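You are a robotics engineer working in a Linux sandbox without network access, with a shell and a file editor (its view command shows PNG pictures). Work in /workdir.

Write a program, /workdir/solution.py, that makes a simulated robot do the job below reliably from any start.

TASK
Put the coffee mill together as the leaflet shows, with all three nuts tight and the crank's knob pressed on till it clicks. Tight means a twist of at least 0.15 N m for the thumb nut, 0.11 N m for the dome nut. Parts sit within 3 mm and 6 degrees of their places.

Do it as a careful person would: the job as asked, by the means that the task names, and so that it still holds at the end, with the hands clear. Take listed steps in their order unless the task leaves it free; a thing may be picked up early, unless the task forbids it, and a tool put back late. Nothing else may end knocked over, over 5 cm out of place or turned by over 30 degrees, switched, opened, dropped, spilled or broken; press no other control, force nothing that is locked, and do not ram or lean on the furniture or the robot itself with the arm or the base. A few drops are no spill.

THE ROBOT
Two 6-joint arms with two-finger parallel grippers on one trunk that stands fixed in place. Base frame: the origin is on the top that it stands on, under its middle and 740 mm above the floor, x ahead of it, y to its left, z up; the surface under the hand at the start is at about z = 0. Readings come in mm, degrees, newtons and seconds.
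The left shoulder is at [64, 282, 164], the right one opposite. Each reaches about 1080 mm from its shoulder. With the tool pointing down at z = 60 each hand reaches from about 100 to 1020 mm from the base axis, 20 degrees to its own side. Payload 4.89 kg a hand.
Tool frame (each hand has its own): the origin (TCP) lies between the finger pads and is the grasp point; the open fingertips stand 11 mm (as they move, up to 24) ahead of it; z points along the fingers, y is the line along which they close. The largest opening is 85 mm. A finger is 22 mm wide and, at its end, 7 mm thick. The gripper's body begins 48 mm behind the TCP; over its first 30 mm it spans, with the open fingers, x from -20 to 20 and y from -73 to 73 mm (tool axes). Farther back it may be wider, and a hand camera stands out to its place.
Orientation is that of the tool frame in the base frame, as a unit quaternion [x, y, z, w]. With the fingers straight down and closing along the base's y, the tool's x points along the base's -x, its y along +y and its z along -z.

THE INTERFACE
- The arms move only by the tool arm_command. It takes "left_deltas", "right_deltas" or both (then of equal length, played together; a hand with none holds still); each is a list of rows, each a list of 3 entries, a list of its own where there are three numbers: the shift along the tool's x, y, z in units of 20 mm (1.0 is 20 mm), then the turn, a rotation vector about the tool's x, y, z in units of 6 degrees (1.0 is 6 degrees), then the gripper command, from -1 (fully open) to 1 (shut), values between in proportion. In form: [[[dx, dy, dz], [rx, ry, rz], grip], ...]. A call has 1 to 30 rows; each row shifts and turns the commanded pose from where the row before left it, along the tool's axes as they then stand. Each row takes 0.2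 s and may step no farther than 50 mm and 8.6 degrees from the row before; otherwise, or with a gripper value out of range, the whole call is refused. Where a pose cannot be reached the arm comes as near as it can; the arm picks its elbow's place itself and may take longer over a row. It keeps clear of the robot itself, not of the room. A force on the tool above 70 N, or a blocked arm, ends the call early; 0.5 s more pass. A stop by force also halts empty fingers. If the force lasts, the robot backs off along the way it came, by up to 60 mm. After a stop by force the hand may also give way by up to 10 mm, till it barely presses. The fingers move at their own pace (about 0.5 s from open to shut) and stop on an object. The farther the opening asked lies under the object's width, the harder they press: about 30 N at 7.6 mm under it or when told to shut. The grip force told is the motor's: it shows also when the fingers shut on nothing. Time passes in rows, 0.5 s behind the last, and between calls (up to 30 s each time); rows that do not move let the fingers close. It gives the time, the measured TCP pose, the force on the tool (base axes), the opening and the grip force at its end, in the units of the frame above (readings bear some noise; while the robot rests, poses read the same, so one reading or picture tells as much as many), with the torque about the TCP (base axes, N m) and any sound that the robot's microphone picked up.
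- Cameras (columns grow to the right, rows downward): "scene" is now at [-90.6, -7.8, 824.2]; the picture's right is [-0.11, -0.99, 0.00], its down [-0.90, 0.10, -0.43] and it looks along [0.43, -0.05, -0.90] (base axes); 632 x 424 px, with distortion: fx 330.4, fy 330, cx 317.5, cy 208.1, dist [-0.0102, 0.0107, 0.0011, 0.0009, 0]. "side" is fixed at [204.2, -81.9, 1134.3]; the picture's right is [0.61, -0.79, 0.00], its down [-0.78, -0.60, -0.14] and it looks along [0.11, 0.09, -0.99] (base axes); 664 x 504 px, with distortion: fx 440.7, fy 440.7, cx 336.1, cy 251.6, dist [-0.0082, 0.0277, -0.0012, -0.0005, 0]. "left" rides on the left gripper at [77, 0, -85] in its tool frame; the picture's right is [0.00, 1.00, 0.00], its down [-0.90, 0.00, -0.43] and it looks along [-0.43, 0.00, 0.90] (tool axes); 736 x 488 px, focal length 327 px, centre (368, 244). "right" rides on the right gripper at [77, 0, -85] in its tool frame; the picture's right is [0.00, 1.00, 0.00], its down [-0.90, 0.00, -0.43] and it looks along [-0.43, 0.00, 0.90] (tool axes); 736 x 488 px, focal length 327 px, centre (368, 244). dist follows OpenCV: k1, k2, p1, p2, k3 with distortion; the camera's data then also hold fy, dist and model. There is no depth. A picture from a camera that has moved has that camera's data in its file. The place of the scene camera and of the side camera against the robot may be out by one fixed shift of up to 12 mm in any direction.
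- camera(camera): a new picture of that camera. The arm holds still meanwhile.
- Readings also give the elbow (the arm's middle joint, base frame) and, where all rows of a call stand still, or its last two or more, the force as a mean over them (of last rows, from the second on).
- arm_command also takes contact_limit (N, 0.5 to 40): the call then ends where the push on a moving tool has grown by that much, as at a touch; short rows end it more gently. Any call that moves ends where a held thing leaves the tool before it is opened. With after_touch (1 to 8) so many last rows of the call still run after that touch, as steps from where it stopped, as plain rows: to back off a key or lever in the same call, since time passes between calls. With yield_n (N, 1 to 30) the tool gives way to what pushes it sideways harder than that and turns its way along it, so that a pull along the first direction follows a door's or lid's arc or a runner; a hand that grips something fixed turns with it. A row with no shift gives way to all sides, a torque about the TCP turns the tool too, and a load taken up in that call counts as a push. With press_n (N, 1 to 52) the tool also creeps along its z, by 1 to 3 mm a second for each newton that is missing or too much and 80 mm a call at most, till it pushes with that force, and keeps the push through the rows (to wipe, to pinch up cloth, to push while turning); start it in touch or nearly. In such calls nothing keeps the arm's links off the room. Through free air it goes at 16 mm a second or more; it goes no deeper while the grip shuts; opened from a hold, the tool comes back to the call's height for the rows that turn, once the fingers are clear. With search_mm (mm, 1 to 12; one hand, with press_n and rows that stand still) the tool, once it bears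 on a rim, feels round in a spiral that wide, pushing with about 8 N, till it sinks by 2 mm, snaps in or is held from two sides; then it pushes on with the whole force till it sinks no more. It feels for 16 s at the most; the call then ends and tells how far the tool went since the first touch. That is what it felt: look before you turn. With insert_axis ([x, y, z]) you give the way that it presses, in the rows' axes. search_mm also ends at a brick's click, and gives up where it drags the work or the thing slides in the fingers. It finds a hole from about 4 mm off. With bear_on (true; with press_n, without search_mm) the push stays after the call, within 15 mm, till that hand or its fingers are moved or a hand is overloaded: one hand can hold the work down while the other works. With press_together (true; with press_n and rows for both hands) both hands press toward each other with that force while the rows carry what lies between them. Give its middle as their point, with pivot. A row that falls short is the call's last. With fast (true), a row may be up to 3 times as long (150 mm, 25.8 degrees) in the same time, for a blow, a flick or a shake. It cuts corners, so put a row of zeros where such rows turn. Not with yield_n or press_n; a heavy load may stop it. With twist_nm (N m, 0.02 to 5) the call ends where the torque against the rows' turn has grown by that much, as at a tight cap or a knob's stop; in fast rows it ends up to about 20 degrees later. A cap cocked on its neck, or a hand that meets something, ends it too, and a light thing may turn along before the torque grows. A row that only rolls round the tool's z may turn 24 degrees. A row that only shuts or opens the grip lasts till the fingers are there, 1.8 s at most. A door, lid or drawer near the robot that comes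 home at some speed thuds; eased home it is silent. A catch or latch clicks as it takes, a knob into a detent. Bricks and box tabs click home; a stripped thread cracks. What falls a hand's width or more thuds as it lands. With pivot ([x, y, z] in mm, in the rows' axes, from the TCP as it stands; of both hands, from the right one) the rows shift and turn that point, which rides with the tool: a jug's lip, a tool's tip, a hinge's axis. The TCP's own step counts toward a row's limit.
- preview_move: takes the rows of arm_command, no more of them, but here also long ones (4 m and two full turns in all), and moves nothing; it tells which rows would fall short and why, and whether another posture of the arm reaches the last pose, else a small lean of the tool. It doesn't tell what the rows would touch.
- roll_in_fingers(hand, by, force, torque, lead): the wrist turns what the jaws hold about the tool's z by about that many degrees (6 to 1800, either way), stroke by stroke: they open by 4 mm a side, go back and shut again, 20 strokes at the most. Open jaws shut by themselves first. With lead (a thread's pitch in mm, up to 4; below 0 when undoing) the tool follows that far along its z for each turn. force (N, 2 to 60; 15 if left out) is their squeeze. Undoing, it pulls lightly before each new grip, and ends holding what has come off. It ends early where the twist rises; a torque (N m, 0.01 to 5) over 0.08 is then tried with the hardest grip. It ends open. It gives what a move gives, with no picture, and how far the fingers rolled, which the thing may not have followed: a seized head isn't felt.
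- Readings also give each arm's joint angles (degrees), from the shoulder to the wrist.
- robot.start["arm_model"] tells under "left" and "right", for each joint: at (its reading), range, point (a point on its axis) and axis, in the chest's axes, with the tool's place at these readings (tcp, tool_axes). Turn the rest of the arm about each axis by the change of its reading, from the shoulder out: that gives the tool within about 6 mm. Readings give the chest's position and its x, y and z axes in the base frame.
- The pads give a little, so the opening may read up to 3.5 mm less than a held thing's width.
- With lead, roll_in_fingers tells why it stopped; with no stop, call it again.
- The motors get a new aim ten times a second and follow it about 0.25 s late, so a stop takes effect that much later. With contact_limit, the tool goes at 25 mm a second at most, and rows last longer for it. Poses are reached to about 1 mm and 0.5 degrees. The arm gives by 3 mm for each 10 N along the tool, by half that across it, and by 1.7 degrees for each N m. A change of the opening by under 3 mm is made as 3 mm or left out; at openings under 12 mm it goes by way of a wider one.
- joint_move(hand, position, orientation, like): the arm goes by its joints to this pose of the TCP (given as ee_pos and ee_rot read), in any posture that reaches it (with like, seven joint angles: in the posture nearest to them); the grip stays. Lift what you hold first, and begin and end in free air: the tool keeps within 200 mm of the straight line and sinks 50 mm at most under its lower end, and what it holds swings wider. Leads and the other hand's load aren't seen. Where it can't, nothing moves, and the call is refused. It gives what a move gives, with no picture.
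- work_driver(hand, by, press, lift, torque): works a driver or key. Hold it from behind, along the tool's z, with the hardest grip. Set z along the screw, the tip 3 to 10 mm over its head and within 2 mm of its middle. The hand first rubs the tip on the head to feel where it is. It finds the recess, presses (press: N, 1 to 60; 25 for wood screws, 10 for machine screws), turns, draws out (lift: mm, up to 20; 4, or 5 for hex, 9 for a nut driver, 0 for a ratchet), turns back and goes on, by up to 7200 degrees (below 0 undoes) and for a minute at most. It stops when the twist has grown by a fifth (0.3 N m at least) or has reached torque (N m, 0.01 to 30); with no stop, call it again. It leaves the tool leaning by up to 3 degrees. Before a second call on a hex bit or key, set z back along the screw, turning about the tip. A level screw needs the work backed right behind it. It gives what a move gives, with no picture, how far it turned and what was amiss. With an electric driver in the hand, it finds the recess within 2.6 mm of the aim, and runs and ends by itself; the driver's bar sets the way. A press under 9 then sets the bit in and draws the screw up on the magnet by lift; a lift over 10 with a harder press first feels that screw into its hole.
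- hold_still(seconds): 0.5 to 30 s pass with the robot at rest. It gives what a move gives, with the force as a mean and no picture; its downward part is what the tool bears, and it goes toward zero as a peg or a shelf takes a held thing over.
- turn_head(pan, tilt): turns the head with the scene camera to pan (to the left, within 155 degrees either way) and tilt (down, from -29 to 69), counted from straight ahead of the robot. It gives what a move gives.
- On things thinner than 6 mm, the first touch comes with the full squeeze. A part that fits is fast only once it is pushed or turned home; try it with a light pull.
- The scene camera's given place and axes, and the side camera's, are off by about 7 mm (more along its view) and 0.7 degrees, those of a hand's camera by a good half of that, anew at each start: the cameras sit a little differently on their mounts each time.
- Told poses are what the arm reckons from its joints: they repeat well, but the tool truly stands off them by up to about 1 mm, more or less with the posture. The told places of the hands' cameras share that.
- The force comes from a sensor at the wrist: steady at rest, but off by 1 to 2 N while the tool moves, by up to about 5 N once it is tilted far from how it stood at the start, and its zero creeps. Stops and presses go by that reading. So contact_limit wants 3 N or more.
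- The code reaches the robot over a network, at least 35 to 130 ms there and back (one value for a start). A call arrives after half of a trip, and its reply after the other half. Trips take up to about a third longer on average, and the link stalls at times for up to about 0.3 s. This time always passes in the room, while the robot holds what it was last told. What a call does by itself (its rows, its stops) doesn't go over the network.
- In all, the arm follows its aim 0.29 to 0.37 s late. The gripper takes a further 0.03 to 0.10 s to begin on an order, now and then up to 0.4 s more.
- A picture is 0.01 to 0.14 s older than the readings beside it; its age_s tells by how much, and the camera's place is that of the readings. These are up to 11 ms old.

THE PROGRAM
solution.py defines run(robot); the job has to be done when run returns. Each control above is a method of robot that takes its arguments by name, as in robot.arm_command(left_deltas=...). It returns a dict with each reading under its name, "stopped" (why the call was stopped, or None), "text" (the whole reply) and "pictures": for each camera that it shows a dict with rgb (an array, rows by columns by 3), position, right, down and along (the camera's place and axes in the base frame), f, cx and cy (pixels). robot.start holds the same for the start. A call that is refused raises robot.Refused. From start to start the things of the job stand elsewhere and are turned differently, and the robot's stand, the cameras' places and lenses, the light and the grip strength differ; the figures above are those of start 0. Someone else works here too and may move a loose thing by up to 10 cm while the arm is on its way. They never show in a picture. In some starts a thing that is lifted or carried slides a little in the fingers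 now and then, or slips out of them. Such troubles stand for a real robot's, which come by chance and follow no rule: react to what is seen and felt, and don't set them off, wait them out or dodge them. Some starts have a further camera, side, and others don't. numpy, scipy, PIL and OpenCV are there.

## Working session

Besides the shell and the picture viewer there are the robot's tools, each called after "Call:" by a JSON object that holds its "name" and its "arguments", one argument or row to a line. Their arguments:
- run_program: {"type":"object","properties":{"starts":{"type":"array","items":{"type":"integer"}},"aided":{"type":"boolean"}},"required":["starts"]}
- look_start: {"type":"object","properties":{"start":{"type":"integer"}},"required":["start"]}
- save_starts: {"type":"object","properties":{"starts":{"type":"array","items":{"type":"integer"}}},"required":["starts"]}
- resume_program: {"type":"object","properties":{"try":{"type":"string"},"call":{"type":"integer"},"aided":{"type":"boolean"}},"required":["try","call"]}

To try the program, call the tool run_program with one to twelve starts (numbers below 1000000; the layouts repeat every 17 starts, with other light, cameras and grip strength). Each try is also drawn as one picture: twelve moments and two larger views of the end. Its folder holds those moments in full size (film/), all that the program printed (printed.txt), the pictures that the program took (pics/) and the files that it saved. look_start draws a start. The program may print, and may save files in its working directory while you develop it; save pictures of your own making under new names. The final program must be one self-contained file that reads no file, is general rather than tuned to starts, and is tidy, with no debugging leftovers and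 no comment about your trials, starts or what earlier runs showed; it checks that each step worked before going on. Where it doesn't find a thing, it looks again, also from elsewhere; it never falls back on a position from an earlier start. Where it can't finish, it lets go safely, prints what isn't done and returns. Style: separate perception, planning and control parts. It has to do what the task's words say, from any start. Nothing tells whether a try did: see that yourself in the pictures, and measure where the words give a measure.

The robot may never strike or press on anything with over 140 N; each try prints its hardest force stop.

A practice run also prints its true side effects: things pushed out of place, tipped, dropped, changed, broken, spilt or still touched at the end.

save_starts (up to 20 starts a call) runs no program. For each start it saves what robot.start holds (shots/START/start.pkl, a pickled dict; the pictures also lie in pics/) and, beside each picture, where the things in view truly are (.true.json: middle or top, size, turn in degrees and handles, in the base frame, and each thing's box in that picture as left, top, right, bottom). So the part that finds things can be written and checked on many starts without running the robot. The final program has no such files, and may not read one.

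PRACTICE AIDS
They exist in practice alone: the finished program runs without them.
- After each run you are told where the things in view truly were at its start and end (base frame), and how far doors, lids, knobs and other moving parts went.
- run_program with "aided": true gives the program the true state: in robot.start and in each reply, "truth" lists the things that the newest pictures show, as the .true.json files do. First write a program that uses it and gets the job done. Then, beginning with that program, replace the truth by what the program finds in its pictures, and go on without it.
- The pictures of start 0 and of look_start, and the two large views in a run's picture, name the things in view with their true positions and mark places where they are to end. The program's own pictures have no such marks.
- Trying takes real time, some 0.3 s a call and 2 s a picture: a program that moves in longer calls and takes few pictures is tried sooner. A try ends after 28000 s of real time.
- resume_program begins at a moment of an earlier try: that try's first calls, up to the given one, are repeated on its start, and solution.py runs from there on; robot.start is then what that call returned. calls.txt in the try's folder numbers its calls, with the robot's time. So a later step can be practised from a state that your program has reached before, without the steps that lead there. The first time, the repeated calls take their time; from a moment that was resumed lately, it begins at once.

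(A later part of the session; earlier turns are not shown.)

Call:
{"name": "run_program", "arguments": {
  "starts": [63,64,65,66,67,68,69,70,71,72,73,74],
  "aided": false
}}

```text
start 63: the program ran to its end; ended at 964 s after 348 calls; force stops 0; side effects: none; picture: runs/025_start63/film.png
truly, at the start (base frame, mm): coffee mill case middle [418.0, -52.0, 74.0], turned 101.0 degrees; grounds drawer middle [328.0, 241.0, 23.0], turned 176.0 degrees; burr shaft middle [201.0, -10.0, 58.0], turned 26.0 degrees; ring burr middle [165.0, -122.0, 10.0], turned -107.0 degrees; copper hopper middle [559.0, -248.0, 20.0], turned -6.0 degrees; mill bridge middle [394.0, 86.0, 5.0], turned 15.0 degrees; nylon bush middle [436.0, 190.0, 5.0], turned 75.0 degrees; setting wheel middle [263.0, -181.0, 4.0], turned -99.0 degrees; mill crank middle [273.0, 430.0, 13.0], turned 64.0 degrees; thumb nut middle [542.0, 338.0, 7.0], turned -26.0 degrees; thumb nut middle [197.0, 170.0, 7.0], turned -170.0 degrees; dome nut middle [305.0, -101.0, 10.0], turned 87.0 degrees; crank knob middle [363.0, -209.0, 15.0], turned 4.0 degrees; mill leaflet middle [630.0, 56.0, 133.0], turned -90.0 degrees
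truly, at the end (base frame, mm): coffee mill case middle [301.0, 22.0, 74.0], turned 108.0 degrees; grounds drawer middle [319.0, 29.0, 37.0], turned 108.0 degrees; burr shaft middle [301.0, 22.0, 121.0], turned -168.0 degrees; ring burr middle [301.0, 21.0, 90.0], turned -44.0 degrees; copper hopper middle [302.0, 22.0, 107.0], turned 38.0 degrees; mill bridge middle [301.0, 22.0, 134.0], turned 108.0 degrees; nylon bush middle [301.0, 22.0, 143.0], turned 19.0 degrees; setting wheel middle [301.0, 22.0, 152.0], turned -108.0 degrees; mill crank middle [261.0, 9.0, 171.0], turned -162.0 degrees; thumb nut middle [318.0, -30.0, 146.0], turned 165.0 degrees; thumb nut middle [283.0, 74.0, 146.0], turned -68.0 degrees; dome nut middle [300.0, 22.0, 180.0], turned -52.0 degrees; crank knob middle [220.0, -4.0, 189.0], turned -4.0 degrees; tap leaflet middle [434.0, -670.0, 133.0], turned -90.0 degrees; espresso coffee pod middle [345.0, 533.0, 22.0], turned -64.0 degrees; spacer sleeve middle [445.0, 585.0, 22.0], turned 90.0 degrees
Trying again: the bridge is no longer in its place.
Trying again: the bridge slipped out of the fingers.
The coffee mill is put together.

start 64: the program ran to its end; ended at 1021 s after 373 calls; force stops 0; side effects: none; picture: runs/025_start64/film.png
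truly, at the start (base frame, mm): coffee mill case middle [264.0, -35.0, 74.0], turned 92.0 degrees; grounds drawer middle [334.0, 109.0, 23.0], turned -93.0 degrees; burr shaft middle [135.0, -109.0, 58.0], turned -37.0 degrees; ring burr middle [465.0, -393.0, 10.0], turned -6.0 degrees; copper hopper middle [443.0, -103.0, 20.0], turned -87.0 degrees; mill bridge middle [395.0, 289.0, 5.0], turned 165.0 degrees; nylon bush middle [154.0, 172.0, 5.0], turned 18.0 degrees; setting wheel middle [326.0, -241.0, 4.0], turned -92.0 degrees; mill crank middle [106.0, 252.0, 13.0], turned 156.0 degrees; thumb nut middle [371.0, 204.0, 7.0], turned 45.0 degrees; thumb nut middle [413.0, 1.0, 7.0], turned -5.0 degrees; dome nut middle [394.0, -291.0, 10.0], turned 159.0 degrees; crank knob middle [337.0, -175.0, 15.0], turned 0.0 degrees; mill leaflet middle [614.0, 26.0, 133.0], turned -89.0 degrees; spacer sleeve middle [445.0, 485.0, 22.0], turned 90.0 degrees; tap leaflet middle [434.0, -770.0, 133.0], turned -90.0 degrees
truly, at the end (base frame, mm): coffee mill case middle [297.0, -50.0, 74.0], turned 167.0 degrees; grounds drawer middle [300.0, -31.0, 37.0], turned 167.0 degrees; burr shaft middle [297.0, -50.0, 121.0], turned 160.0 degrees; ring burr middle [296.0, -50.0, 90.0], turned 41.0 degrees; copper hopper middle [297.0, -49.0, 107.0], turned -84.0 degrees; mill bridge middle [297.0, -50.0, 134.0], turned 167.0 degrees; nylon bush middle [297.0, -50.0, 143.0], turned -25.0 degrees; setting wheel middle [297.0, -50.0, 152.0], turned -104.0 degrees; mill crank middle [287.0, -91.0, 171.0], turned -103.0 degrees; thumb nut middle [350.0, -62.0, 146.0], turned -166.0 degrees; thumb nut middle [243.0, -37.0, 146.0], turned -152.0 degrees; dome nut middle [297.0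, -51.0, 180.0], turned -177.0 degrees; crank knob middle [277.0, -133.0, 188.0], turned 52.0 degrees; spacer sleeve middle [445.0, 485.0, 22.0], turned 90.0 degrees; espresso coffee pod middle [345.0, 433.0, 22.0], turned -64.0 degrees; espresso coffee pod middle [345.0, 515.0, 22.0], turned -81.0 degrees
Trying again: the crank is not as it seemed: the fingers closed to 20.0 mm on it.
The coffee mill is put together.

start 65: the program ran to its end; ended at 960 s after 348 calls; force stops 0; side effects: none; picture: runs/025_start65/film.png
truly, at the start (base frame, mm): coffee mill case middle [274.0, 35.0, 74.0], turned 6.0 degrees; grounds drawer middle [333.0, 229.0, 23.0], turned 104.0 degrees; burr shaft middle [400.0, -136.0, 58.0], turned 42.0 degrees; ring burr middle [136.0, -13.0, 10.0], turned -62.0 degrees; copper hopper middle [532.0, -378.0, 20.0], turned -23.0 degrees; mill bridge middle [515.0, 275.0, 5.0], turned 170.0 degrees; nylon bush middle [490.0, 194.0, 5.0], turned 73.0 degrees; setting wheel middle [344.0, -327.0, 4.0], turned 69.0 degrees; mill crank middle [435.0, 91.0, 13.0], turned 82.0 degrees; thumb nut middle [145.0, 261.0, 7.0], turned -55.0 degrees; thumb nut middle [225.0, 155.0, 7.0], turned -15.0 degrees; dome nut middle [414.0, -218.0, 10.0], turned 96.0 degrees; crank knob middle [219.0, -262.0, 15.0], turned 17.0 degrees; mill leaflet middle [632.0, -20.0, 133.0], turned -90.0 degrees; spacer sleeve middle [445.0, 535.0, 22.0], turned 90.0 degrees; espresso coffee pod middle [345.0, 483.0, 22.0], turned -64.0 degrees
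truly, at the end (base frame, mm): coffee mill case middle [271.0, 45.0, 74.0], turned 19.0 degrees; grounds drawer middle [278.0, 27.0, 37.0], turned 19.0 degrees; burr shaft middle [270.0, 46.0, 121.0], turned 102.0 degrees; ring burr middle [271.0, 46.0, 90.0], turned 36.0 degrees; copper hopper middle [271.0, 45.0, 107.0], turned -54.0 degrees; mill bridge middle [270.0, 45.0, 134.0], turned -161.0 degrees; nylon bush middle [270.0, 46.0, 143.0], turned 7.0 degrees; setting wheel middle [270.0, 46.0, 152.0], turned 26.0 degrees; mill crank middle [257.0, 86.0, 170.0], turned 109.0 degrees; thumb nut middle [219.0, 27.0, 146.0], turned -160.0 degrees; thumb nut middle [323.0, 64.0, 146.0], turned -178.0 degrees; dome nut middle [270.0, 47.0, 180.0], turned -47.0 degrees; crank knob middle [243.0, 127.0, 188.0], turned 117.0 degrees; espresso coffee pod middle [345.0, 483.0, 22.0], turned -64.0 degrees; spacer sleeve middle [445.0, 535.0, 22.0], turned 90.0 degrees; espresso coffee pod middle [345.0, 565.0, 22.0], turned -81.0 degrees
The coffee mill is put together.

start 66: the program ran to its end; ended at 985 s after 383 calls; force stops 0; side effects: none; picture: runs/025_start66/film.png
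truly, at the start (base frame, mm): coffee mill case middle [265.0, -157.0, 74.0], turned -94.0 degrees; grounds drawer middle [241.0, 191.0, 23.0], turned -91.0 degrees; burr shaft middle [115.0, -9.0, 58.0], turned -10.0 degrees; ring burr middle [275.0, 21.0, 10.0], turned 119.0 degrees; copper hopper middle [395.0, -310.0, 20.0], turned -165.0 degrees; mill bridge middle [374.0, 365.0, 5.0], turned 15.0 degrees; nylon bush middle [117.0, 146.0, 5.0], turned -52.0 degrees; setting wheel middle [183.0, 27.0, 4.0], turned -63.0 degrees; mill crank middle [224.0, 356.0, 13.0], turned -47.0 degrees; thumb nut middle [349.0, 92.0, 7.0], turned 28.0 degrees; thumb nut middle [398.0, 104.0, 7.0], turned -143.0 degrees; dome nut middle [64.0, -216.0, 10.0], turned 87.0 degrees; crank knob middle [233.0, -396.0, 15.0], turned -8.0 degrees; mill leaflet middle [572.0, 11.0, 133.0], turned -87.0 degrees; tap leaflet middle [384.0, -720.0, 133.0], turned -90.0 degrees
truly, at the end (base frame, mm): coffee mill case middle [345.0, -77.0, 74.0], turned -78.0 degrees; grounds drawer middle [325.0, -81.0, 37.0], turned -78.0 degrees; burr shaft middle [344.0, -77.0, 121.0], turned 6.0 degrees; ring burr middle [344.0, -77.0, 90.0], turned 90.0 degrees; copper hopper middle [345.0, -76.0, 107.0], turned -113.0 degrees; mill bridge middle [344.0, -77.0, 135.0], turned -78.0 degrees; nylon bush middle [345.0, -77.0, 143.0], turned -104.0 degrees; setting wheel middle [345.0, -77.0, 152.0], turned -51.0 degrees; mill crank middle [386.0, -68.0, 171.0], turned 12.0 degrees; thumb nut middle [356.0, -131.0, 146.0], turned 132.0 degrees; thumb nut middle [333.0, -23.0, 146.0], turned -98.0 degrees; dome nut middle [345.0, -77.0, 180.0], turned -47.0 degrees; crank knob middle [428.0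, -59.0, 188.0], turned -56.0 degrees; spacer sleeve middle [395.0, 535.0, 22.0], turned 90.0 degrees; espresso coffee pod middle [295.0, 483.0, 22.0], turned -64.0 degrees; tap leaflet middle [384.0, -720.0, 133.0], turned -90.0 degrees
The coffee mill is put together.

start 67: the program ran to its end; ended at 1104 s after 430 calls; force stops 0; side effects: none; picture: runs/025_start67/film.png
truly, at the start (base frame, mm): coffee mill case middle [259.0, -28.0, 74.0], turned 84.0 degrees; grounds drawer middle [224.0, 290.0, 23.0], turned 104.0 degrees; burr shaft middle [456.0, 1.0, 58.0], turned -65.0 degrees; ring burr middle [282.0, -216.0, 10.0], turned 75.0 degrees; copper hopper middle [409.0, -165.0, 20.0], turned 159.0 degrees; mill bridge middle [368.0, 13.0, 5.0], turned -98.0 degrees; nylon bush middle [136.0, 71.0, 5.0], turned -170.0 degrees; setting wheel middle [280.0, -404.0, 4.0], turned -128.0 degrees; mill crank middle [311.0, 117.0, 13.0], turned 83.0 degrees; thumb nut middle [281.0, -139.0, 7.0], turned -91.0 degrees; thumb nut middle [381.0, 254.0, 7.0], turned -75.0 degrees; dome nut middle [180.0, -235.0, 10.0], turned 85.0 degrees; crank knob middle [517.0, -347.0, 15.0], turned 46.0 degrees; mill leaflet middle [622.0, 21.0, 133.0], turned -89.0 degrees; tap leaflet middle [434.0, -770.0, 133.0], turned -90.0 degrees
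truly, at the end (base frame, mm): coffee mill case middle [262.0, -46.0, 74.0], turned 180.0 degrees; grounds drawer middle [261.0, -27.0, 37.0], turned 180.0 degrees; burr shaft middle [262.0, -47.0, 121.0], turned 173.0 degrees; ring burr middle [262.0, -46.0, 90.0], turned 105.0 degrees; copper hopper middle [262.0, -46.0, 107.0], turned 172.0 degrees; mill bridge middle [262.0, -46.0, 134.0], turned 0.0 degrees; nylon bush middle [262.0, -47.0, 143.0], turned 146.0 degrees; setting wheel middle [262.0, -47.0, 152.0], turned -142.0 degrees; mill crank middle [262.0, -89.0, 170.0], turned -90.0 degrees; thumb nut middle [207.0, -46.0, 146.0], turned -93.0 degrees; thumb nut middle [317.0, -47.0, 146.0], turned 118.0 degrees; dome nut middle [262.0, -48.0, 180.0], turned 59.0 degrees; crank knob middle [261.0, -133.0, 188.0], turned 104.0 degrees; spacer sleeve middle [445.0, 485.0, 22.0], turned 90.0 degrees; espresso coffee pod middle [345.0, 433.0, 22.0], turned -64.0 degrees; espresso coffee pod middle [345.0, 515.0, 22.0], turned -81.0 degrees
Trying again: the bridge slipped out of the fingers.
Trying again: the crank slipped out of the fingers.
Trying again: the burr shaft slipped out of the fingers.
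The coffee mill is put together.

start 68: the program ran to its end; ended at 1009 s after 384 calls; force stops 0; side effects: none; picture: runs/025_start68/film.png
truly, at the start (base frame, mm): coffee mill case middle [254.0, 8.0, 74.0], turned -93.0 degrees; grounds drawer middle [187.0, 174.0, 23.0], turned 173.0 degrees; burr shaft middle [227.0, -297.0, 58.0], turned -33.0 degrees; ring burr middle [193.0, -399.0, 10.0], turned -124.0 degrees; copper hopper middle [200.0, -177.0, 20.0], turned -120.0 degrees; mill bridge middle [290.0, 375.0, 5.0], turned -177.0 degrees; nylon bush middle [190.0, 358.0, 5.0], turned 119.0 degrees; setting wheel middle [355.0, -335.0, 4.0], turned -175.0 degrees; mill crank middle [131.0, 1.0, 13.0], turned 87.0 degrees; thumb nut middle [365.0, 263.0, 7.0], turned -144.0 degrees; thumb nut middle [314.0, 159.0, 7.0], turned -19.0 degrees; dome nut middle [369.0, -246.0, 10.0], turned 171.0 degrees; crank knob middle [324.0, -187.0, 15.0], turned 84.0 degrees; mill leaflet middle [561.0, 9.0, 133.0], turned -93.0 degrees; spacer sleeve middle [395.0, 535.0, 22.0], turned 90.0 degrees; espresso coffee pod middle [295.0, 483.0, 22.0], turned -64.0 degrees
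truly, at the end (base frame, mm): coffee mill case middle [346.0, 16.0, 74.0], turned -123.0 degrees; grounds drawer middle [330.0, 26.0, 37.0], turned -123.0 degrees; burr shaft middle [347.0, 16.0, 121.0], turned 50.0 degrees; ring burr middle [346.0, 16.0, 90.0], turned -81.0 degrees; copper hopper middle [345.0, 16.0, 107.0], turned -91.0 degrees; mill bridge middle [347.0, 16.0, 134.0], turned 57.0 degrees; nylon bush middle [347.0, 15.0, 143.0], turned 91.0 degrees; setting wheel middle [347.0, 15.0, 152.0], turned -148.0 degrees; mill crank middle [382.0, -8.0, 170.0], turned -34.0 degrees; thumb nut middle [376.0, 63.0, 146.0], turned -61.0 degrees; thumb nut middle [317.0, -30.0, 146.0], turned 105.0 degrees; dome nut middle [348.0, 15.0, 180.0], turned -171.0 degrees; crank knob middle [419.0, -32.0, 187.0], turned 58.0 degrees; spacer sleeve middle [395.0, 535.0, 22.0], turned 90.0 degrees; espresso coffee pod middle [295.0, 483.0, 22.0], turned -64.0 degrees; espresso coffee pod middle [295.0, 565.0, 22.0], turned -81.0 degrees
The coffee mill is put together.

start 69: the program ran to its end; ended at 990 s after 376 calls; force stops 0; side effects: none; picture: runs/025_start69/film.png
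truly, at the start (base frame, mm): coffee mill case middle [333.0, -72.0, 74.0], turned -97.0 degrees; grounds drawer middle [374.0, 89.0, 23.0], turned 87.0 degrees; burr shaft middle [329.0, -273.0, 58.0], turned 61.0 degrees; ring burr middle [150.0, 50.0, 10.0], turned 44.0 degrees; copper hopper middle [524.0, -351.0, 20.0], turned -133.0 degrees; mill bridge middle [252.0, 116.0, 5.0], turned -85.0 degrees; nylon bush middle [451.0, -12.0, 5.0], turned 54.0 degrees; setting wheel middle [208.0, -305.0, 4.0], turned -131.0 degrees; mill crank middle [125.0, 178.0, 13.0], turned -52.0 degrees; thumb nut middle [439.0, 193.0, 7.0], turned 86.0 degrees; thumb nut middle [304.0, 254.0, 7.0], turned -147.0 degrees; dome nut middle [219.0, -198.0, 10.0], turned -88.0 degrees; crank knob middle [322.0, -354.0, 15.0], turned -60.0 degrees; mill leaflet middle [623.0, -26.0, 133.0], turned -88.0 degrees
truly, at the end (base frame, mm): coffee mill case middle [327.0, -71.0, 74.0], turned -87.0 degrees; grounds drawer middle [307.0, -71.0, 37.0], turned -87.0 degrees; burr shaft middle [327.0, -71.0, 121.0], turned 178.0 degrees; ring burr middle [326.0, -71.0, 90.0], turned 62.0 degrees; copper hopper middle [327.0, -71.0, 107.0], turned -55.0 degrees; mill bridge middle [326.0, -71.0, 134.0], turned -87.0 degrees; nylon bush middle [327.0, -71.0, 143.0], turned 39.0 degrees; setting wheel middle [327.0, -71.0, 152.0], turned -145.0 degrees; mill crank middle [368.0, -68.0, 171.0], turned 4.0 degrees; thumb nut middle [330.0, -126.0, 146.0], turned -163.0 degrees; thumb nut middle [324.0, -16.0, 146.0], turned -91.0 degrees; dome nut middle [327.0, -71.0, 180.0], turned 155.0 degrees; crank knob middle [412.0, -65.0, 188.0], turned -94.0 degrees; spacer sleeve middle [445.0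, 485.0, 22.0], turned 90.0 degrees; espresso coffee pod middle [345.0, 433.0, 22.0], turned -64.0 degrees; espresso coffee pod middle [345.0, 515.0, 22.0], turned -81.0 degrees
The coffee mill is put together.

start 70: the program ran to its end; ended at 1431 s after 535 calls; force stops 0; side effects: none; picture: runs/025_start70/film.png
truly, at the start (base frame, mm): coffee mill case middle [412.0, -80.0, 74.0], turned -1.0 degrees; grounds drawer middle [198.0, 64.0, 23.0], turned -91.0 degrees; burr shaft middle [309.0, -155.0, 58.0], turned -165.0 degrees; ring burr middle [574.0, -364.0, 10.0], turned -31.0 degrees; copper hopper middle [435.0, -337.0, 20.0], turned 90.0 degrees; mill bridge middle [348.0, 159.0, 5.0], turned 76.0 degrees; nylon bush middle [92.0, 264.0, 5.0], turned -50.0 degrees; setting wheel middle [228.0, -307.0, 4.0], turned 133.0 degrees; mill crank middle [455.0, 246.0, 13.0], turned 106.0 degrees; thumb nut middle [207.0, -40.0, 7.0], turned -8.0 degrees; thumb nut middle [305.0, 352.0, 7.0], turned 164.0 degrees; dome nut middle [147.0, -190.0, 10.0], turned 40.0 degrees; crank knob middle [351.0, -244.0, 15.0], turned 84.0 degrees; mill leaflet middle [618.0, -22.0, 133.0], turned -87.0 degrees; tap leaflet middle [434.0, -770.0, 133.0], turned -90.0 degrees
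truly, at the end (base frame, mm): coffee mill case middle [342.0, -22.0, 74.0], turned -117.0 degrees; grounds drawer middle [325.0, -13.0, 37.0], turned -117.0 degrees; burr shaft middle [343.0, -22.0, 121.0], turned -124.0 degrees; ring burr middle [343.0, -21.0, 90.0], turned -18.0 degrees; copper hopper middle [343.0, -22.0, 107.0], turned 94.0 degrees; mill bridge middle [343.0, -21.0, 134.0], turned 63.0 degrees; nylon bush middle [343.0, -22.0, 143.0], turned -107.0 degrees; setting wheel middle [344.0, -22.0, 152.0], turned 121.0 degrees; mill crank middle [381.0, -41.0, 170.0], turned -27.0 degrees; thumb nut middle [317.0, -71.0, 146.0], turned -161.0 degrees; thumb nut middle [367.0, 27.0, 146.0], turned -97.0 degrees; dome nut middle [344.0, -22.0, 180.0], turned -85.0 degrees; crank knob middle [420.0, -62.0, 187.0], turned 32.0 degrees; spacer sleeve middle [445.0, 485.0, 22.0], turned 90.0 degrees; espresso coffee pod middle [345.0, 433.0, 22.0], turned -64.0 degrees; espresso coffee pod middle [345.0, 515.0, 22.0], turned -81.0 degrees
Trying again: the drawer is no longer in its place.
Trying again: the ring burr slipped out of the fingers.
Trying again: the crank slipped out of the fingers.
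Trying again: the dome nut slipped out of the fingers.
Trying again: the dome nut slipped out of the fingers.
Trying again: the dome nut slipped out of the fingers.
The coffee mill is put together.

start 71: the program ran to its end; ended at 1056 s after 391 calls; force stops 0; side effects: none; picture: runs/025_start71/film.png
truly, at the start (base frame, mm): coffee mill case middle [346.0, 45.0, 74.0], turned -99.0 degrees; grounds drawer middle [192.0, 4.0, 23.0], turned 178.0 degrees; burr shaft middle [87.0, -37.0, 58.0], turned -69.0 degrees; ring burr middle [418.0, 175.0, 10.0], turned -77.0 degrees; copper hopper middle [435.0, -94.0, 20.0], turned -91.0 degrees; mill bridge middle [426.0, 444.0, 5.0], turned 3.0 degrees; nylon bush middle [202.0, 153.0, 5.0], turned -90.0 degrees; setting wheel middle [335.0, -199.0, 4.0], turned 146.0 degrees; mill crank middle [168.0, 252.0, 13.0], turned 173.0 degrees; thumb nut middle [377.0, 382.0, 7.0], turned 9.0 degrees; thumb nut middle [300.0, 209.0, 7.0], turned 30.0 degrees; dome nut middle [457.0, -181.0, 10.0], turned -179.0 degrees; crank knob middle [186.0, -221.0, 15.0], turned 17.0 degrees; mill leaflet middle [623.0, 61.0, 133.0], turned -88.0 degrees; spacer sleeve middle [445.0, 585.0, 22.0], turned 90.0 degrees; espresso coffee pod middle [345.0, 533.0, 22.0], turned -64.0 degrees
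truly, at the end (base frame, mm): coffee mill case middle [344.0, 45.0, 74.0], turned -89.0 degrees; grounds drawer middle [324.0, 45.0, 37.0], turned -89.0 degrees; burr shaft middle [345.0, 45.0, 121.0], turned 84.0 degrees; ring burr middle [343.0, 45.0, 90.0], turned -31.0 degrees; copper hopper middle [344.0, 45.0, 107.0], turned -70.0 degrees; mill bridge middle [344.0, 45.0, 135.0], turned -89.0 degrees; nylon bush middle [345.0, 45.0, 144.0], turned -119.0 degrees; setting wheel middle [345.0, 45.0, 152.0], turned 93.0 degrees; mill crank middle [387.0, 45.0, 170.0], turned 0.0 degrees; thumb nut middle [343.0, 100.0, 146.0], turned 157.0 degrees; thumb nut middle [345.0, -10.0, 146.0], turned -126.0 degrees; dome nut middle [346.0, 45.0, 180.0], turned -138.0 degrees; crank knob middle [431.0, 45.0, 187.0], turned -144.0 degrees; tap leaflet middle [434.0, -670.0, 133.0], turned -90.0 degrees; espresso coffee pod middle [345.0, 533.0, 22.0], turned -64.0 degrees; spacer sleeve middle [445.0, 585.0, 22.0], turned 90.0 degrees
Trying again: the burr shaft has slid in the fingers.
Trying again: the setting wheel slipped out of the fingers.
The coffee mill is put together.

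start 72: the program ran to its end; ended at 987 s after 360 calls; force stops 0; side effects: none; picture: runs/025_start72/film.png
truly, at the start (base frame, mm): coffee mill case middle [238.0, -101.0, 74.0], turned 112.0 degrees; grounds drawer middle [219.0, 95.0, 23.0], turned 47.0 degrees; burr shaft middle [179.0, -291.0, 58.0], turned 180.0 degrees; ring burr middle [492.0, -488.0, 10.0], turned 178.0 degrees; copper hopper middle [420.0, -223.0, 20.0], turned -83.0 degrees; mill bridge middle [480.0, -42.0, 5.0], turned 82.0 degrees; nylon bush middle [429.0, 200.0, 5.0], turned 142.0 degrees; setting wheel middle [388.0, -415.0, 4.0], turned 124.0 degrees; mill crank middle [409.0, 257.0, 13.0], turned 8.0 degrees; thumb nut middle [206.0, 284.0, 7.0], turned 17.0 degrees; thumb nut middle [485.0, 119.0, 7.0], turned 73.0 degrees; dome nut middle [394.0, -23.0, 10.0], turned 7.0 degrees; crank knob middle [346.0, -494.0, 15.0], turned 37.0 degrees; mill leaflet middle [627.0, -124.0, 133.0], turned -90.0 degrees
truly, at the end (base frame, mm): coffee mill case middle [227.0, -105.0, 74.0], turned 113.0 degrees; grounds drawer middle [244.0, -97.0, 37.0], turned 113.0 degrees; burr shaft middle [227.0, -106.0, 121.0], turned 15.0 degrees; ring burr middle [227.0, -105.0, 90.0], turned -111.0 degrees; copper hopper middle [227.0, -104.0, 107.0], turned -20.0 degrees; mill bridge middle [227.0, -105.0, 134.0], turned 113.0 degrees; nylon bush middle [227.0, -106.0, 143.0], turned 54.0 degrees; setting wheel middle [227.0, -106.0, 152.0], turned -128.0 degrees; mill crank middle [188.0, -123.0, 171.0], turned -156.0 degrees; thumb nut middle [249.0, -156.0, 146.0], turned 129.0 degrees; thumb nut middle [205.0, -55.0, 146.0], turned 173.0 degrees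; dome nut middle [226.0, -106.0, 180.0], turned -42.0 degrees; crank knob middle [148.0, -140.0, 188.0], turned 77.0 degrees; spacer sleeve middle [445.0, 435.0, 22.0], turned 90.0 degrees; espresso coffee pod middle [345.0, 465.0, 22.0], turned -81.0 degrees; espresso coffee pod middle [345.0, 383.0, 22.0], turned -64.0 degrees
The coffee mill is put together.

start 73: the program ran to its end; ended at 938 s after 356 calls; force stops 0; side effects: none; picture: runs/025_start73/film.png
truly, at the start (base frame, mm): coffee mill case middle [346.0, -7.0, 74.0], turned 57.0 degrees; grounds drawer middle [81.0, 187.0, 23.0], turned 47.0 degrees; burr shaft middle [399.0, -381.0, 58.0], turned -173.0 degrees; ring burr middle [234.0, -341.0, 10.0], turned -92.0 degrees; copper hopper middle [386.0, -177.0, 20.0], turned -77.0 degrees; mill bridge middle [496.0, 264.0, 5.0], turned 63.0 degrees; nylon bush middle [374.0, 123.0, 5.0], turned 12.0 degrees; setting wheel middle [198.0, -75.0, 4.0], turned -136.0 degrees; mill crank middle [321.0, 233.0, 13.0], turned 74.0 degrees; thumb nut middle [472.0, 50.0, 7.0], turned 27.0 degrees; thumb nut middle [223.0, 10.0, 7.0], turned 89.0 degrees; dome nut middle [224.0, -160.0, 10.0], turned 116.0 degrees; crank knob middle [478.0, -320.0, 15.0], turned 117.0 degrees; mill leaflet middle [619.0, -90.0, 133.0], turned -90.0 degrees
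truly, at the end (base frame, mm): coffee mill case middle [340.0, 1.0, 74.0], turned 31.0 degrees; grounds drawer middle [350.0, -16.0, 37.0], turned 31.0 degrees; burr shaft middle [340.0, 1.0, 121.0], turned -66.0 degrees; ring burr middle [340.0, 0.0, 90.0], turned -93.0 degrees; copper hopper middle [341.0, 0.0, 107.0], turned -59.0 degrees; mill bridge middle [339.0, 0.0, 134.0], turned 31.0 degrees; nylon bush middle [340.0, 1.0, 143.0], turned 5.0 degrees; setting wheel middle [340.0, 1.0, 152.0], turned -132.0 degrees; mill crank middle [318.0, 37.0, 170.0], turned 121.0 degrees; thumb nut middle [388.0, 29.0, 146.0], turned 157.0 degrees; thumb nut middle [293.0, -27.0, 146.0], turned -103.0 degrees; dome nut middle [339.0, 2.0, 180.0], turned -11.0 degrees; crank knob middle [296.0, 75.0, 188.0], turned 135.0 degrees; spacer sleeve middle [445.0, 435.0, 22.0], turned 90.0 degrees; espresso coffee pod middle [345.0, 465.0, 22.0], turned -81.0 degrees; espresso coffee pod middle [345.0, 383.0, 22.0], turned -64.0 degrees
The coffee mill is put together.

start 74: the program ran to its end; ended at 970 s after 361 calls; force stops 0; side effects: none; picture: runs/025_start74/film.png
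truly, at the start (base frame, mm): coffee mill case middle [405.0, 19.0, 74.0], turned -75.0 degrees; grounds drawer middle [169.0, 88.0, 23.0], turned -85.0 degrees; burr shaft middle [465.0, -112.0, 58.0], turned -128.0 degrees; ring burr middle [538.0, -253.0, 10.0], turned -92.0 degrees; copper hopper middle [100.0, -198.0, 20.0], turned -132.0 degrees; mill bridge middle [485.0, 332.0, 5.0], turned -31.0 degrees; nylon bush middle [226.0, 264.0, 5.0], turned -117.0 degrees; setting wheel middle [163.0, -13.0, 4.0], turned -104.0 degrees; mill crank middle [429.0, 181.0, 13.0], turned -96.0 degrees; thumb nut middle [328.0, 147.0, 7.0], turned -72.0 degrees; thumb nut middle [211.0, 402.0, 7.0], turned 88.0 degrees; dome nut middle [278.0, -127.0, 10.0], turned 102.0 degrees; crank knob middle [442.0, -326.0, 15.0], turned -3.0 degrees; mill leaflet middle [616.0, 48.0, 133.0], turned -89.0 degrees
truly, at the end (base frame, mm): coffee mill case middle [410.0, 20.0, 74.0], turned -71.0 degrees; grounds drawer middle [392.0, 13.0, 37.0], turned -71.0 degrees; burr shaft middle [410.0, 21.0, 121.0], turned -170.0 degrees; ring burr middle [410.0, 20.0, 90.0], turned -12.0 degrees; copper hopper middle [410.0, 21.0, 107.0], turned 168.0 degrees; mill bridge middle [410.0, 20.0, 134.0], turned -71.0 degrees; nylon bush middle [410.0, 20.0, 143.0], turned -137.0 degrees; setting wheel middle [410.0, 21.0, 152.0], turned -80.0 degrees; mill crank middle [450.0, 34.0, 171.0], turned 19.0 degrees; thumb nut middle [428.0, -32.0, 146.0], turned 127.0 degrees; thumb nut middle [392.0, 72.0, 146.0], turned -161.0 degrees; dome nut middle [411.0, 21.0, 180.0], turned -159.0 degrees; crank knob middle [492.0, 49.0, 188.0], turned -86.0 degrees; espresso coffee pod middle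 [345.0, 483.0, 22.0], turned -64.0 degrees; spacer sleeve middle [445.0, 535.0, 22.0], turned 90.0 degrees; espresso coffee pod middle [345.0, 565.0, 22.0], turned -81.0 degrees
Trying again: the drawer slipped out of the fingers.
Trying again: the dome nut slipped out of the fingers.
The coffee mill is put together.
```

```bash
cd /workdir; cmp solution.py v/final_b.py && echo same; cmp solution.py runs/025_start63/solution.py && echo same-as-run; ls runs | tail -14; ls runs/025_start70 runs/025_start70/film; cat runs/025_start70/printed.txt; tail -5 runs/025_start70/calls.txt
```

```text
same
same-as-run
024_start56
024_start57
025_start63
025_start64
025_start65
025_start66
025_start67
025_start68
025_start69
025_start70
025_start71
025_start72
025_start73
025_start74
runs/025_start70:
calls.txt
film
film.png
pics
printed.txt
solution.py

runs/025_start70/film:
00_0s.png
01_34s.png
02_102s.png
03_165s.png
04_235s.png
05_296s.png
06_415s.png
07_545s.png
08_797s.png
09_986s.png
10_1310s.png
11_1431s.png
Trying again: the drawer is no longer in its place.
Trying again: the ring burr slipped out of the fingers.
Trying again: the crank slipped out of the fingers.
Trying again: the dome nut slipped out of the fingers.
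Trying again: the dome nut slipped out of the fingers.
Trying again: the dome nut slipped out of the fingers.
The coffee mill is put together.
531 1414.9 s camera
532 1421.7 s arm_command
533 1421.8 s camera
534 1429.1 s arm_command
535 1430.5 s arm_command
```

View /workdir/runs/025_start70/film.png

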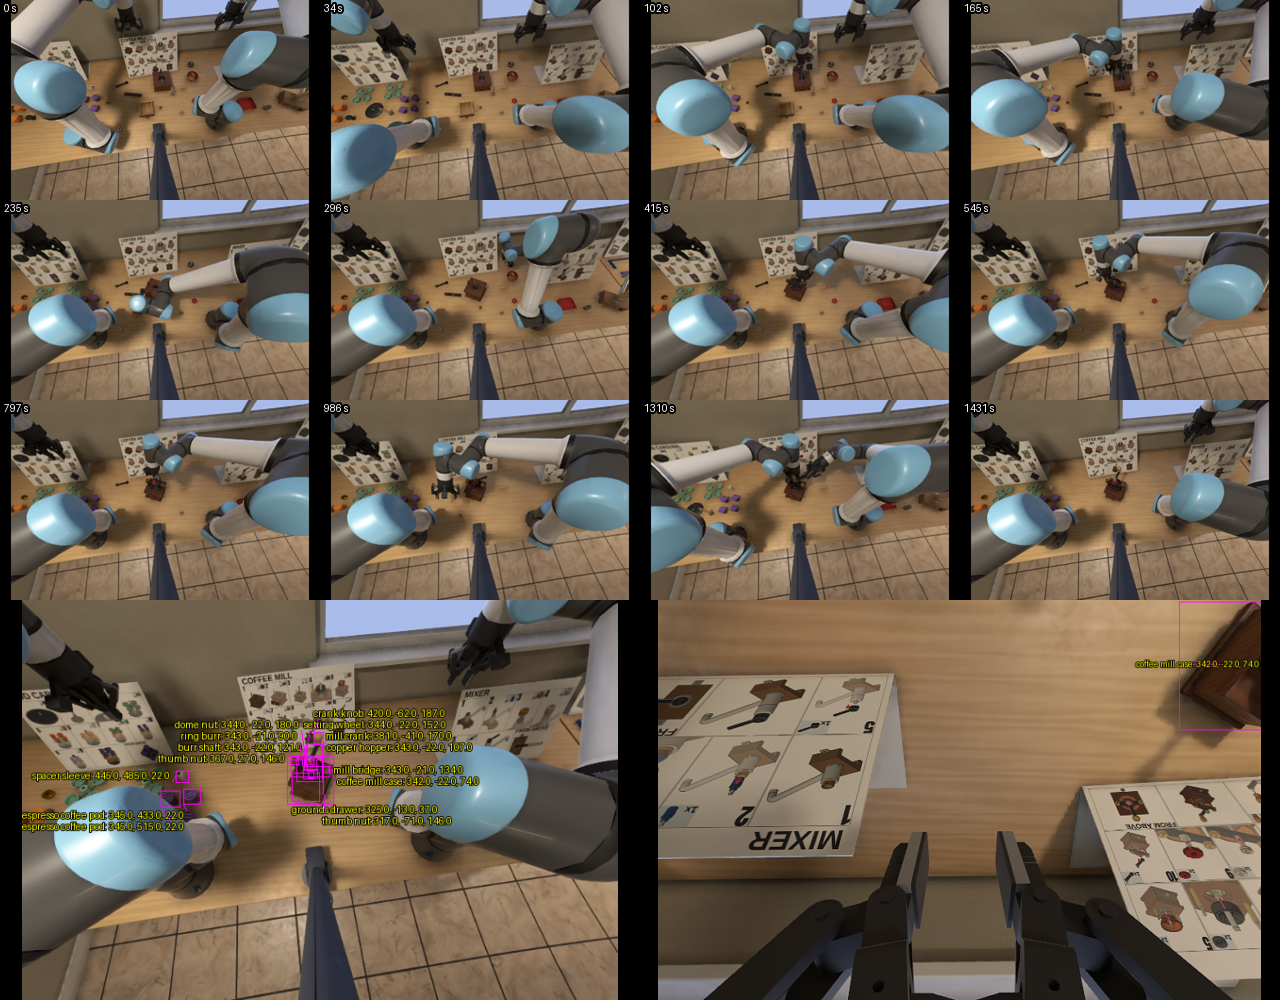

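```bash
cd /workdir; cat > dev/end025.py <<'EOF'
import numpy as np
N='case drawer shaft ring hopper bridge bush wheel crank nut1 nut2 dome knob'.split()
D={
63:"301 22 74 108;319 29 37 108;301 22 121 0;301 21 90 0;302 22 107 0;301 22 134 108;301 22 143 0;301 22 152 0;261 9 171 -162;318 -30 146 0;283 74 146 0;300 22 180 0;220 -4 189 0",
64:"297 -50 74 167;300 -31 37 167;297 -50 121 0;296 -50 90 0;297 -49 107 0;297 -50 134 167;297 -50 143 0;297 -50 152 0;287 -91 171 -103;350 -62 146 0;243 -37 146 0;297 -51 180 0;277 -133 188 0",
65:"271 45 74 19;278 27 37 19;270 46 121 0;271 46 90 0;271 45 107 0;270 45 134 -161;270 46 143 0;270 46 152 0;257 86 170 109;219 27 146 0;323 64 146 0;270 47 180 0;243 127 188 0",
66:"345 -77 74 -78;325 -81 37 -78;344 -77 121 0;344 -77 90 0;345 -76 107 0;344 -77 135 -78;345 -77 143 0;345 -77 152 0;386 -68 171 12;356 -131 146 0;333 -23 146 0;345 -77 180 0;428 -59 188 0",
67:"262 -46 74 180;261 -27 37 180;262 -47 121 0;262 -46 90 0;262 -46 107 0;262 -46 134 0;262 -47 143 0;262 -47 152 0;262 -89 170 -90;207 -46 146 0;317 -47 146 0;262 -48 180 0;261 -133 188 0",
68:"346 16 74 -123;330 26 37 -123;347 16 121 0;346 16 90 0;345 16 107 0;347 16 134 57;347 15 143 0;347 15 152 0;382 -8 170 -34;376 63 146 0;317 -30 146 0;348 15 180 0;419 -32 187 0",
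69:"327 -71 74 -87;307 -71 37 -87;327 -71 121 0;326 -71 90 0;327 -71 107 0;326 -71 134 -87;327 -71 143 0;327 -71 152 0;368 -68 171 4;330 -126 146 0;324 -16 146 0;327 -71 180 0;412 -65 188 0",
70:"342 -22 74 -117;325 -13 37 -117;343 -22 121 0;343 -21 90 0;343 -22 107 0;343 -21 134 63;343 -22 143 0;344 -22 152 0;381 -41 170 -27;317 -71 146 0;367 27 146 0;344 -22 180 0;420 -62 187 0",
71:"344 45 74 -89;324 45 37 -89;345 45 121 0;343 45 90 0;344 45 107 0;344 45 135 -89;345 45 144 0;345 45 152 0;387 45 170 0;343 100 146 0;345 -10 146 0;346 45 180 0;431 45 187 0",
72:"227 -105 74 113;244 -97 37 113;227 -106 121 0;227 -105 90 0;227 -104 107 0;227 -105 134 113;227 -106 143 0;227 -106 152 0;188 -123 171 -156;249 -156 146 0;205 -55 146 0;226 -106 180 0;148 -140 188 0",
73:"340 1 74 31;350 -16 37 31;340 1 121 0;340 0 90 0;341 0 107 0;339 0 134 31;340 1 143 0;340 1 152 0;318 37 170 121;388 29 146 0;293 -27 146 0;339 2 180 0;296 75 188 0",
74:"410 20 74 -71;392 13 37 -71;410 21 121 0;410 20 90 0;410 21 107 0;410 20 134 -71;410 20 143 0;410 21 152 0;450 34 171 19;428 -32 146 0;392 72 146 0;411 21 180 0;492 49 188 0"}
NOM=dict(drawer=(0,-19.4,37),shaft=(0,0,121),ring=(0,0,90),hopper=(0,0,107),bridge=(0,0,134.5),bush=(0,0,143.5),wheel=(0,0,152),crank=(0,41.5,171),nut1=(55,0,146),nut2=(55,0,146),dome=(0,0,180),knob=(0,85,189))
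def report(D):
  for s,t in D.items():
    P=dict(zip(N,(np.array(r.split(),float) for r in t.split(';')))); a=np.radians(P['case'][3]); R=np.array([[np.cos(a),np.sin(a),0],[-np.sin(a),np.cos(a),0],[0,0,1]])
    L={k:R@(P[k][:3]-P['case'][:3]*[1,1,0]) for k in N[1:]}
    for k in('nut1','nut2'): L[k][0]=abs(L[k][0])
    E={k:L[k]-NOM[k] for k in L}; w=lambda x,p=360:(x+p/2)%p-p/2
    print(s,' '.join('%s %.1f'%(k,np.linalg.norm(e)) for k,e in E.items()),'| knob',E['knob'].round(1),'on crank %.1f'%np.linalg.norm(E['knob']-E['crank']),'| yaw drawer %d bridge %d crank %d'%(w(P['drawer'][3]-P['case'][3]),w(P['bridge'][3]-P['case'][3],180),w(P['crank'][3]-P['case'][3]-90)))
if __name__=='__main__': report(D)
EOF
python3 dev/end025.py
```

```text
63 drawer 1.1 shaft 0.0 ring 1.0 hopper 1.0 bridge 0.5 bush 0.5 wheel 0.0 crank 0.6 nut1 0.3 nut2 1.1 dome 1.0 knob 0.3 | knob [0.3 0.1 0. ] on crank 0.6 | yaw drawer 0 bridge 0 crank 0
64 drawer 1.4 shaft 0.0 ring 1.0 hopper 1.0 bridge 0.5 bush 0.5 wheel 0.0 crank 0.9 nut1 0.7 nut2 0.7 dome 1.0 knob 1.3 | knob [ 0.8  0.4 -1. ] on crank 1.1 | yaw drawer 0 bridge 0 crank 0
65 drawer 0.8 shaft 1.4 ring 1.0 hopper 0.0 bridge 1.1 bush 1.5 wheel 1.4 crank 2.1 nut1 0.1 nut2 1.1 dome 2.2 knob 1.9 | knob [ 0.2  1.6 -1. ] on crank 0.2 | yaw drawer 0 bridge 0 crank 0
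66 drawer 1.0 shaft 1.0 ring 1.0 hopper 1.0 bridge 1.1 bush 0.5 wheel 0.0 crank 0.6 nut1 0.5 nut2 0.6 dome 0.0 knob 1.1 | knob [-0.3 -0.1 -1. ] on crank 1.1 | yaw drawer 0 bridge 0 crank 0
67 drawer 1.1 shaft 1.0 ring 0.0 hopper 0.0 bridge 0.5 bush 1.1 wheel 1.0 crank 1.8 nut1 0.0 nut2 1.0 dome 2.0 knob 2.4 | knob [ 1.  2. -1.] on crank 1.1 | yaw drawer 0 bridge 0 crank 0
68 drawer 0.6 shaft 1.0 ring 0.0 hopper 1.0 bridge 1.1 bush 1.5 wheel 1.4 crank 2.1 nut1 0.9 nut2 1.0 dome 2.2 knob 3.1 | knob [ 0.5  2.4 -2. ] on crank 1.2 | yaw drawer 0 bridge 0 crank -1
69 drawer 1.2 shaft 0.0 ring 1.0 hopper 0.0 bridge 1.1 bush 0.5 wheel 0.0 crank 0.9 nut1 0.1 nut2 0.1 dome 0.0 knob 1.8 | knob [-1.5  0.2 -1. ] on crank 1.4 | yaw drawer 0 bridge 0 crank 1
70 drawer 0.3 shaft 1.0 ring 1.4 hopper 1.0 bridge 1.5 bush 1.1 wheel 2.0 crank 2.3 nut1 0.0 nut2 0.0 dome 2.0 knob 3.3 | knob [ 0.2  2.7 -2. ] on crank 1.6 | yaw drawer 0 bridge 0 crank 0
71 drawer 0.7 shaft 1.0 ring 1.0 hopper 0.0 bridge 0.5 bush 1.1 wheel 1.0 crank 1.9 nut1 0.0 nut2 0.0 dome 2.0 knob 3.2 | knob [ 1.5  2.  -2. ] on crank 1.4 | yaw drawer 0 bridge 0 crank -1
72 drawer 1.0 shaft 1.0 ring 0.0 hopper 1.0 bridge 0.5 bush 1.1 wheel 1.0 crank 2.0 nut1 0.6 nut2 0.8 dome 1.4 knob 2.2 | knob [-1.3  1.4 -1. ] on crank 1.0 | yaw drawer 0 bridge 0 crank 1
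73 drawer 0.4 shaft 0.0 ring 1.0 hopper 1.4 bridge 1.5 bush 0.5 wheel 0.0 crank 1.3 nut1 0.9 nut2 0.4 dome 1.4 knob 1.5 | knob [ 0.4  1.1 -1. ] on crank 0.8 | yaw drawer 0 bridge 0 crank 0
74 drawer 0.8 shaft 1.0 ring 0.0 hopper 1.0 bridge 0.5 bush 0.5 wheel 1.0 crank 0.9 nut1 0.1 nut2 0.1 dome 1.4 knob 2.3 | knob [-0.7  2.  -1. ] on crank 1.6 | yaw drawer 0 bridge 0 crank 0
```

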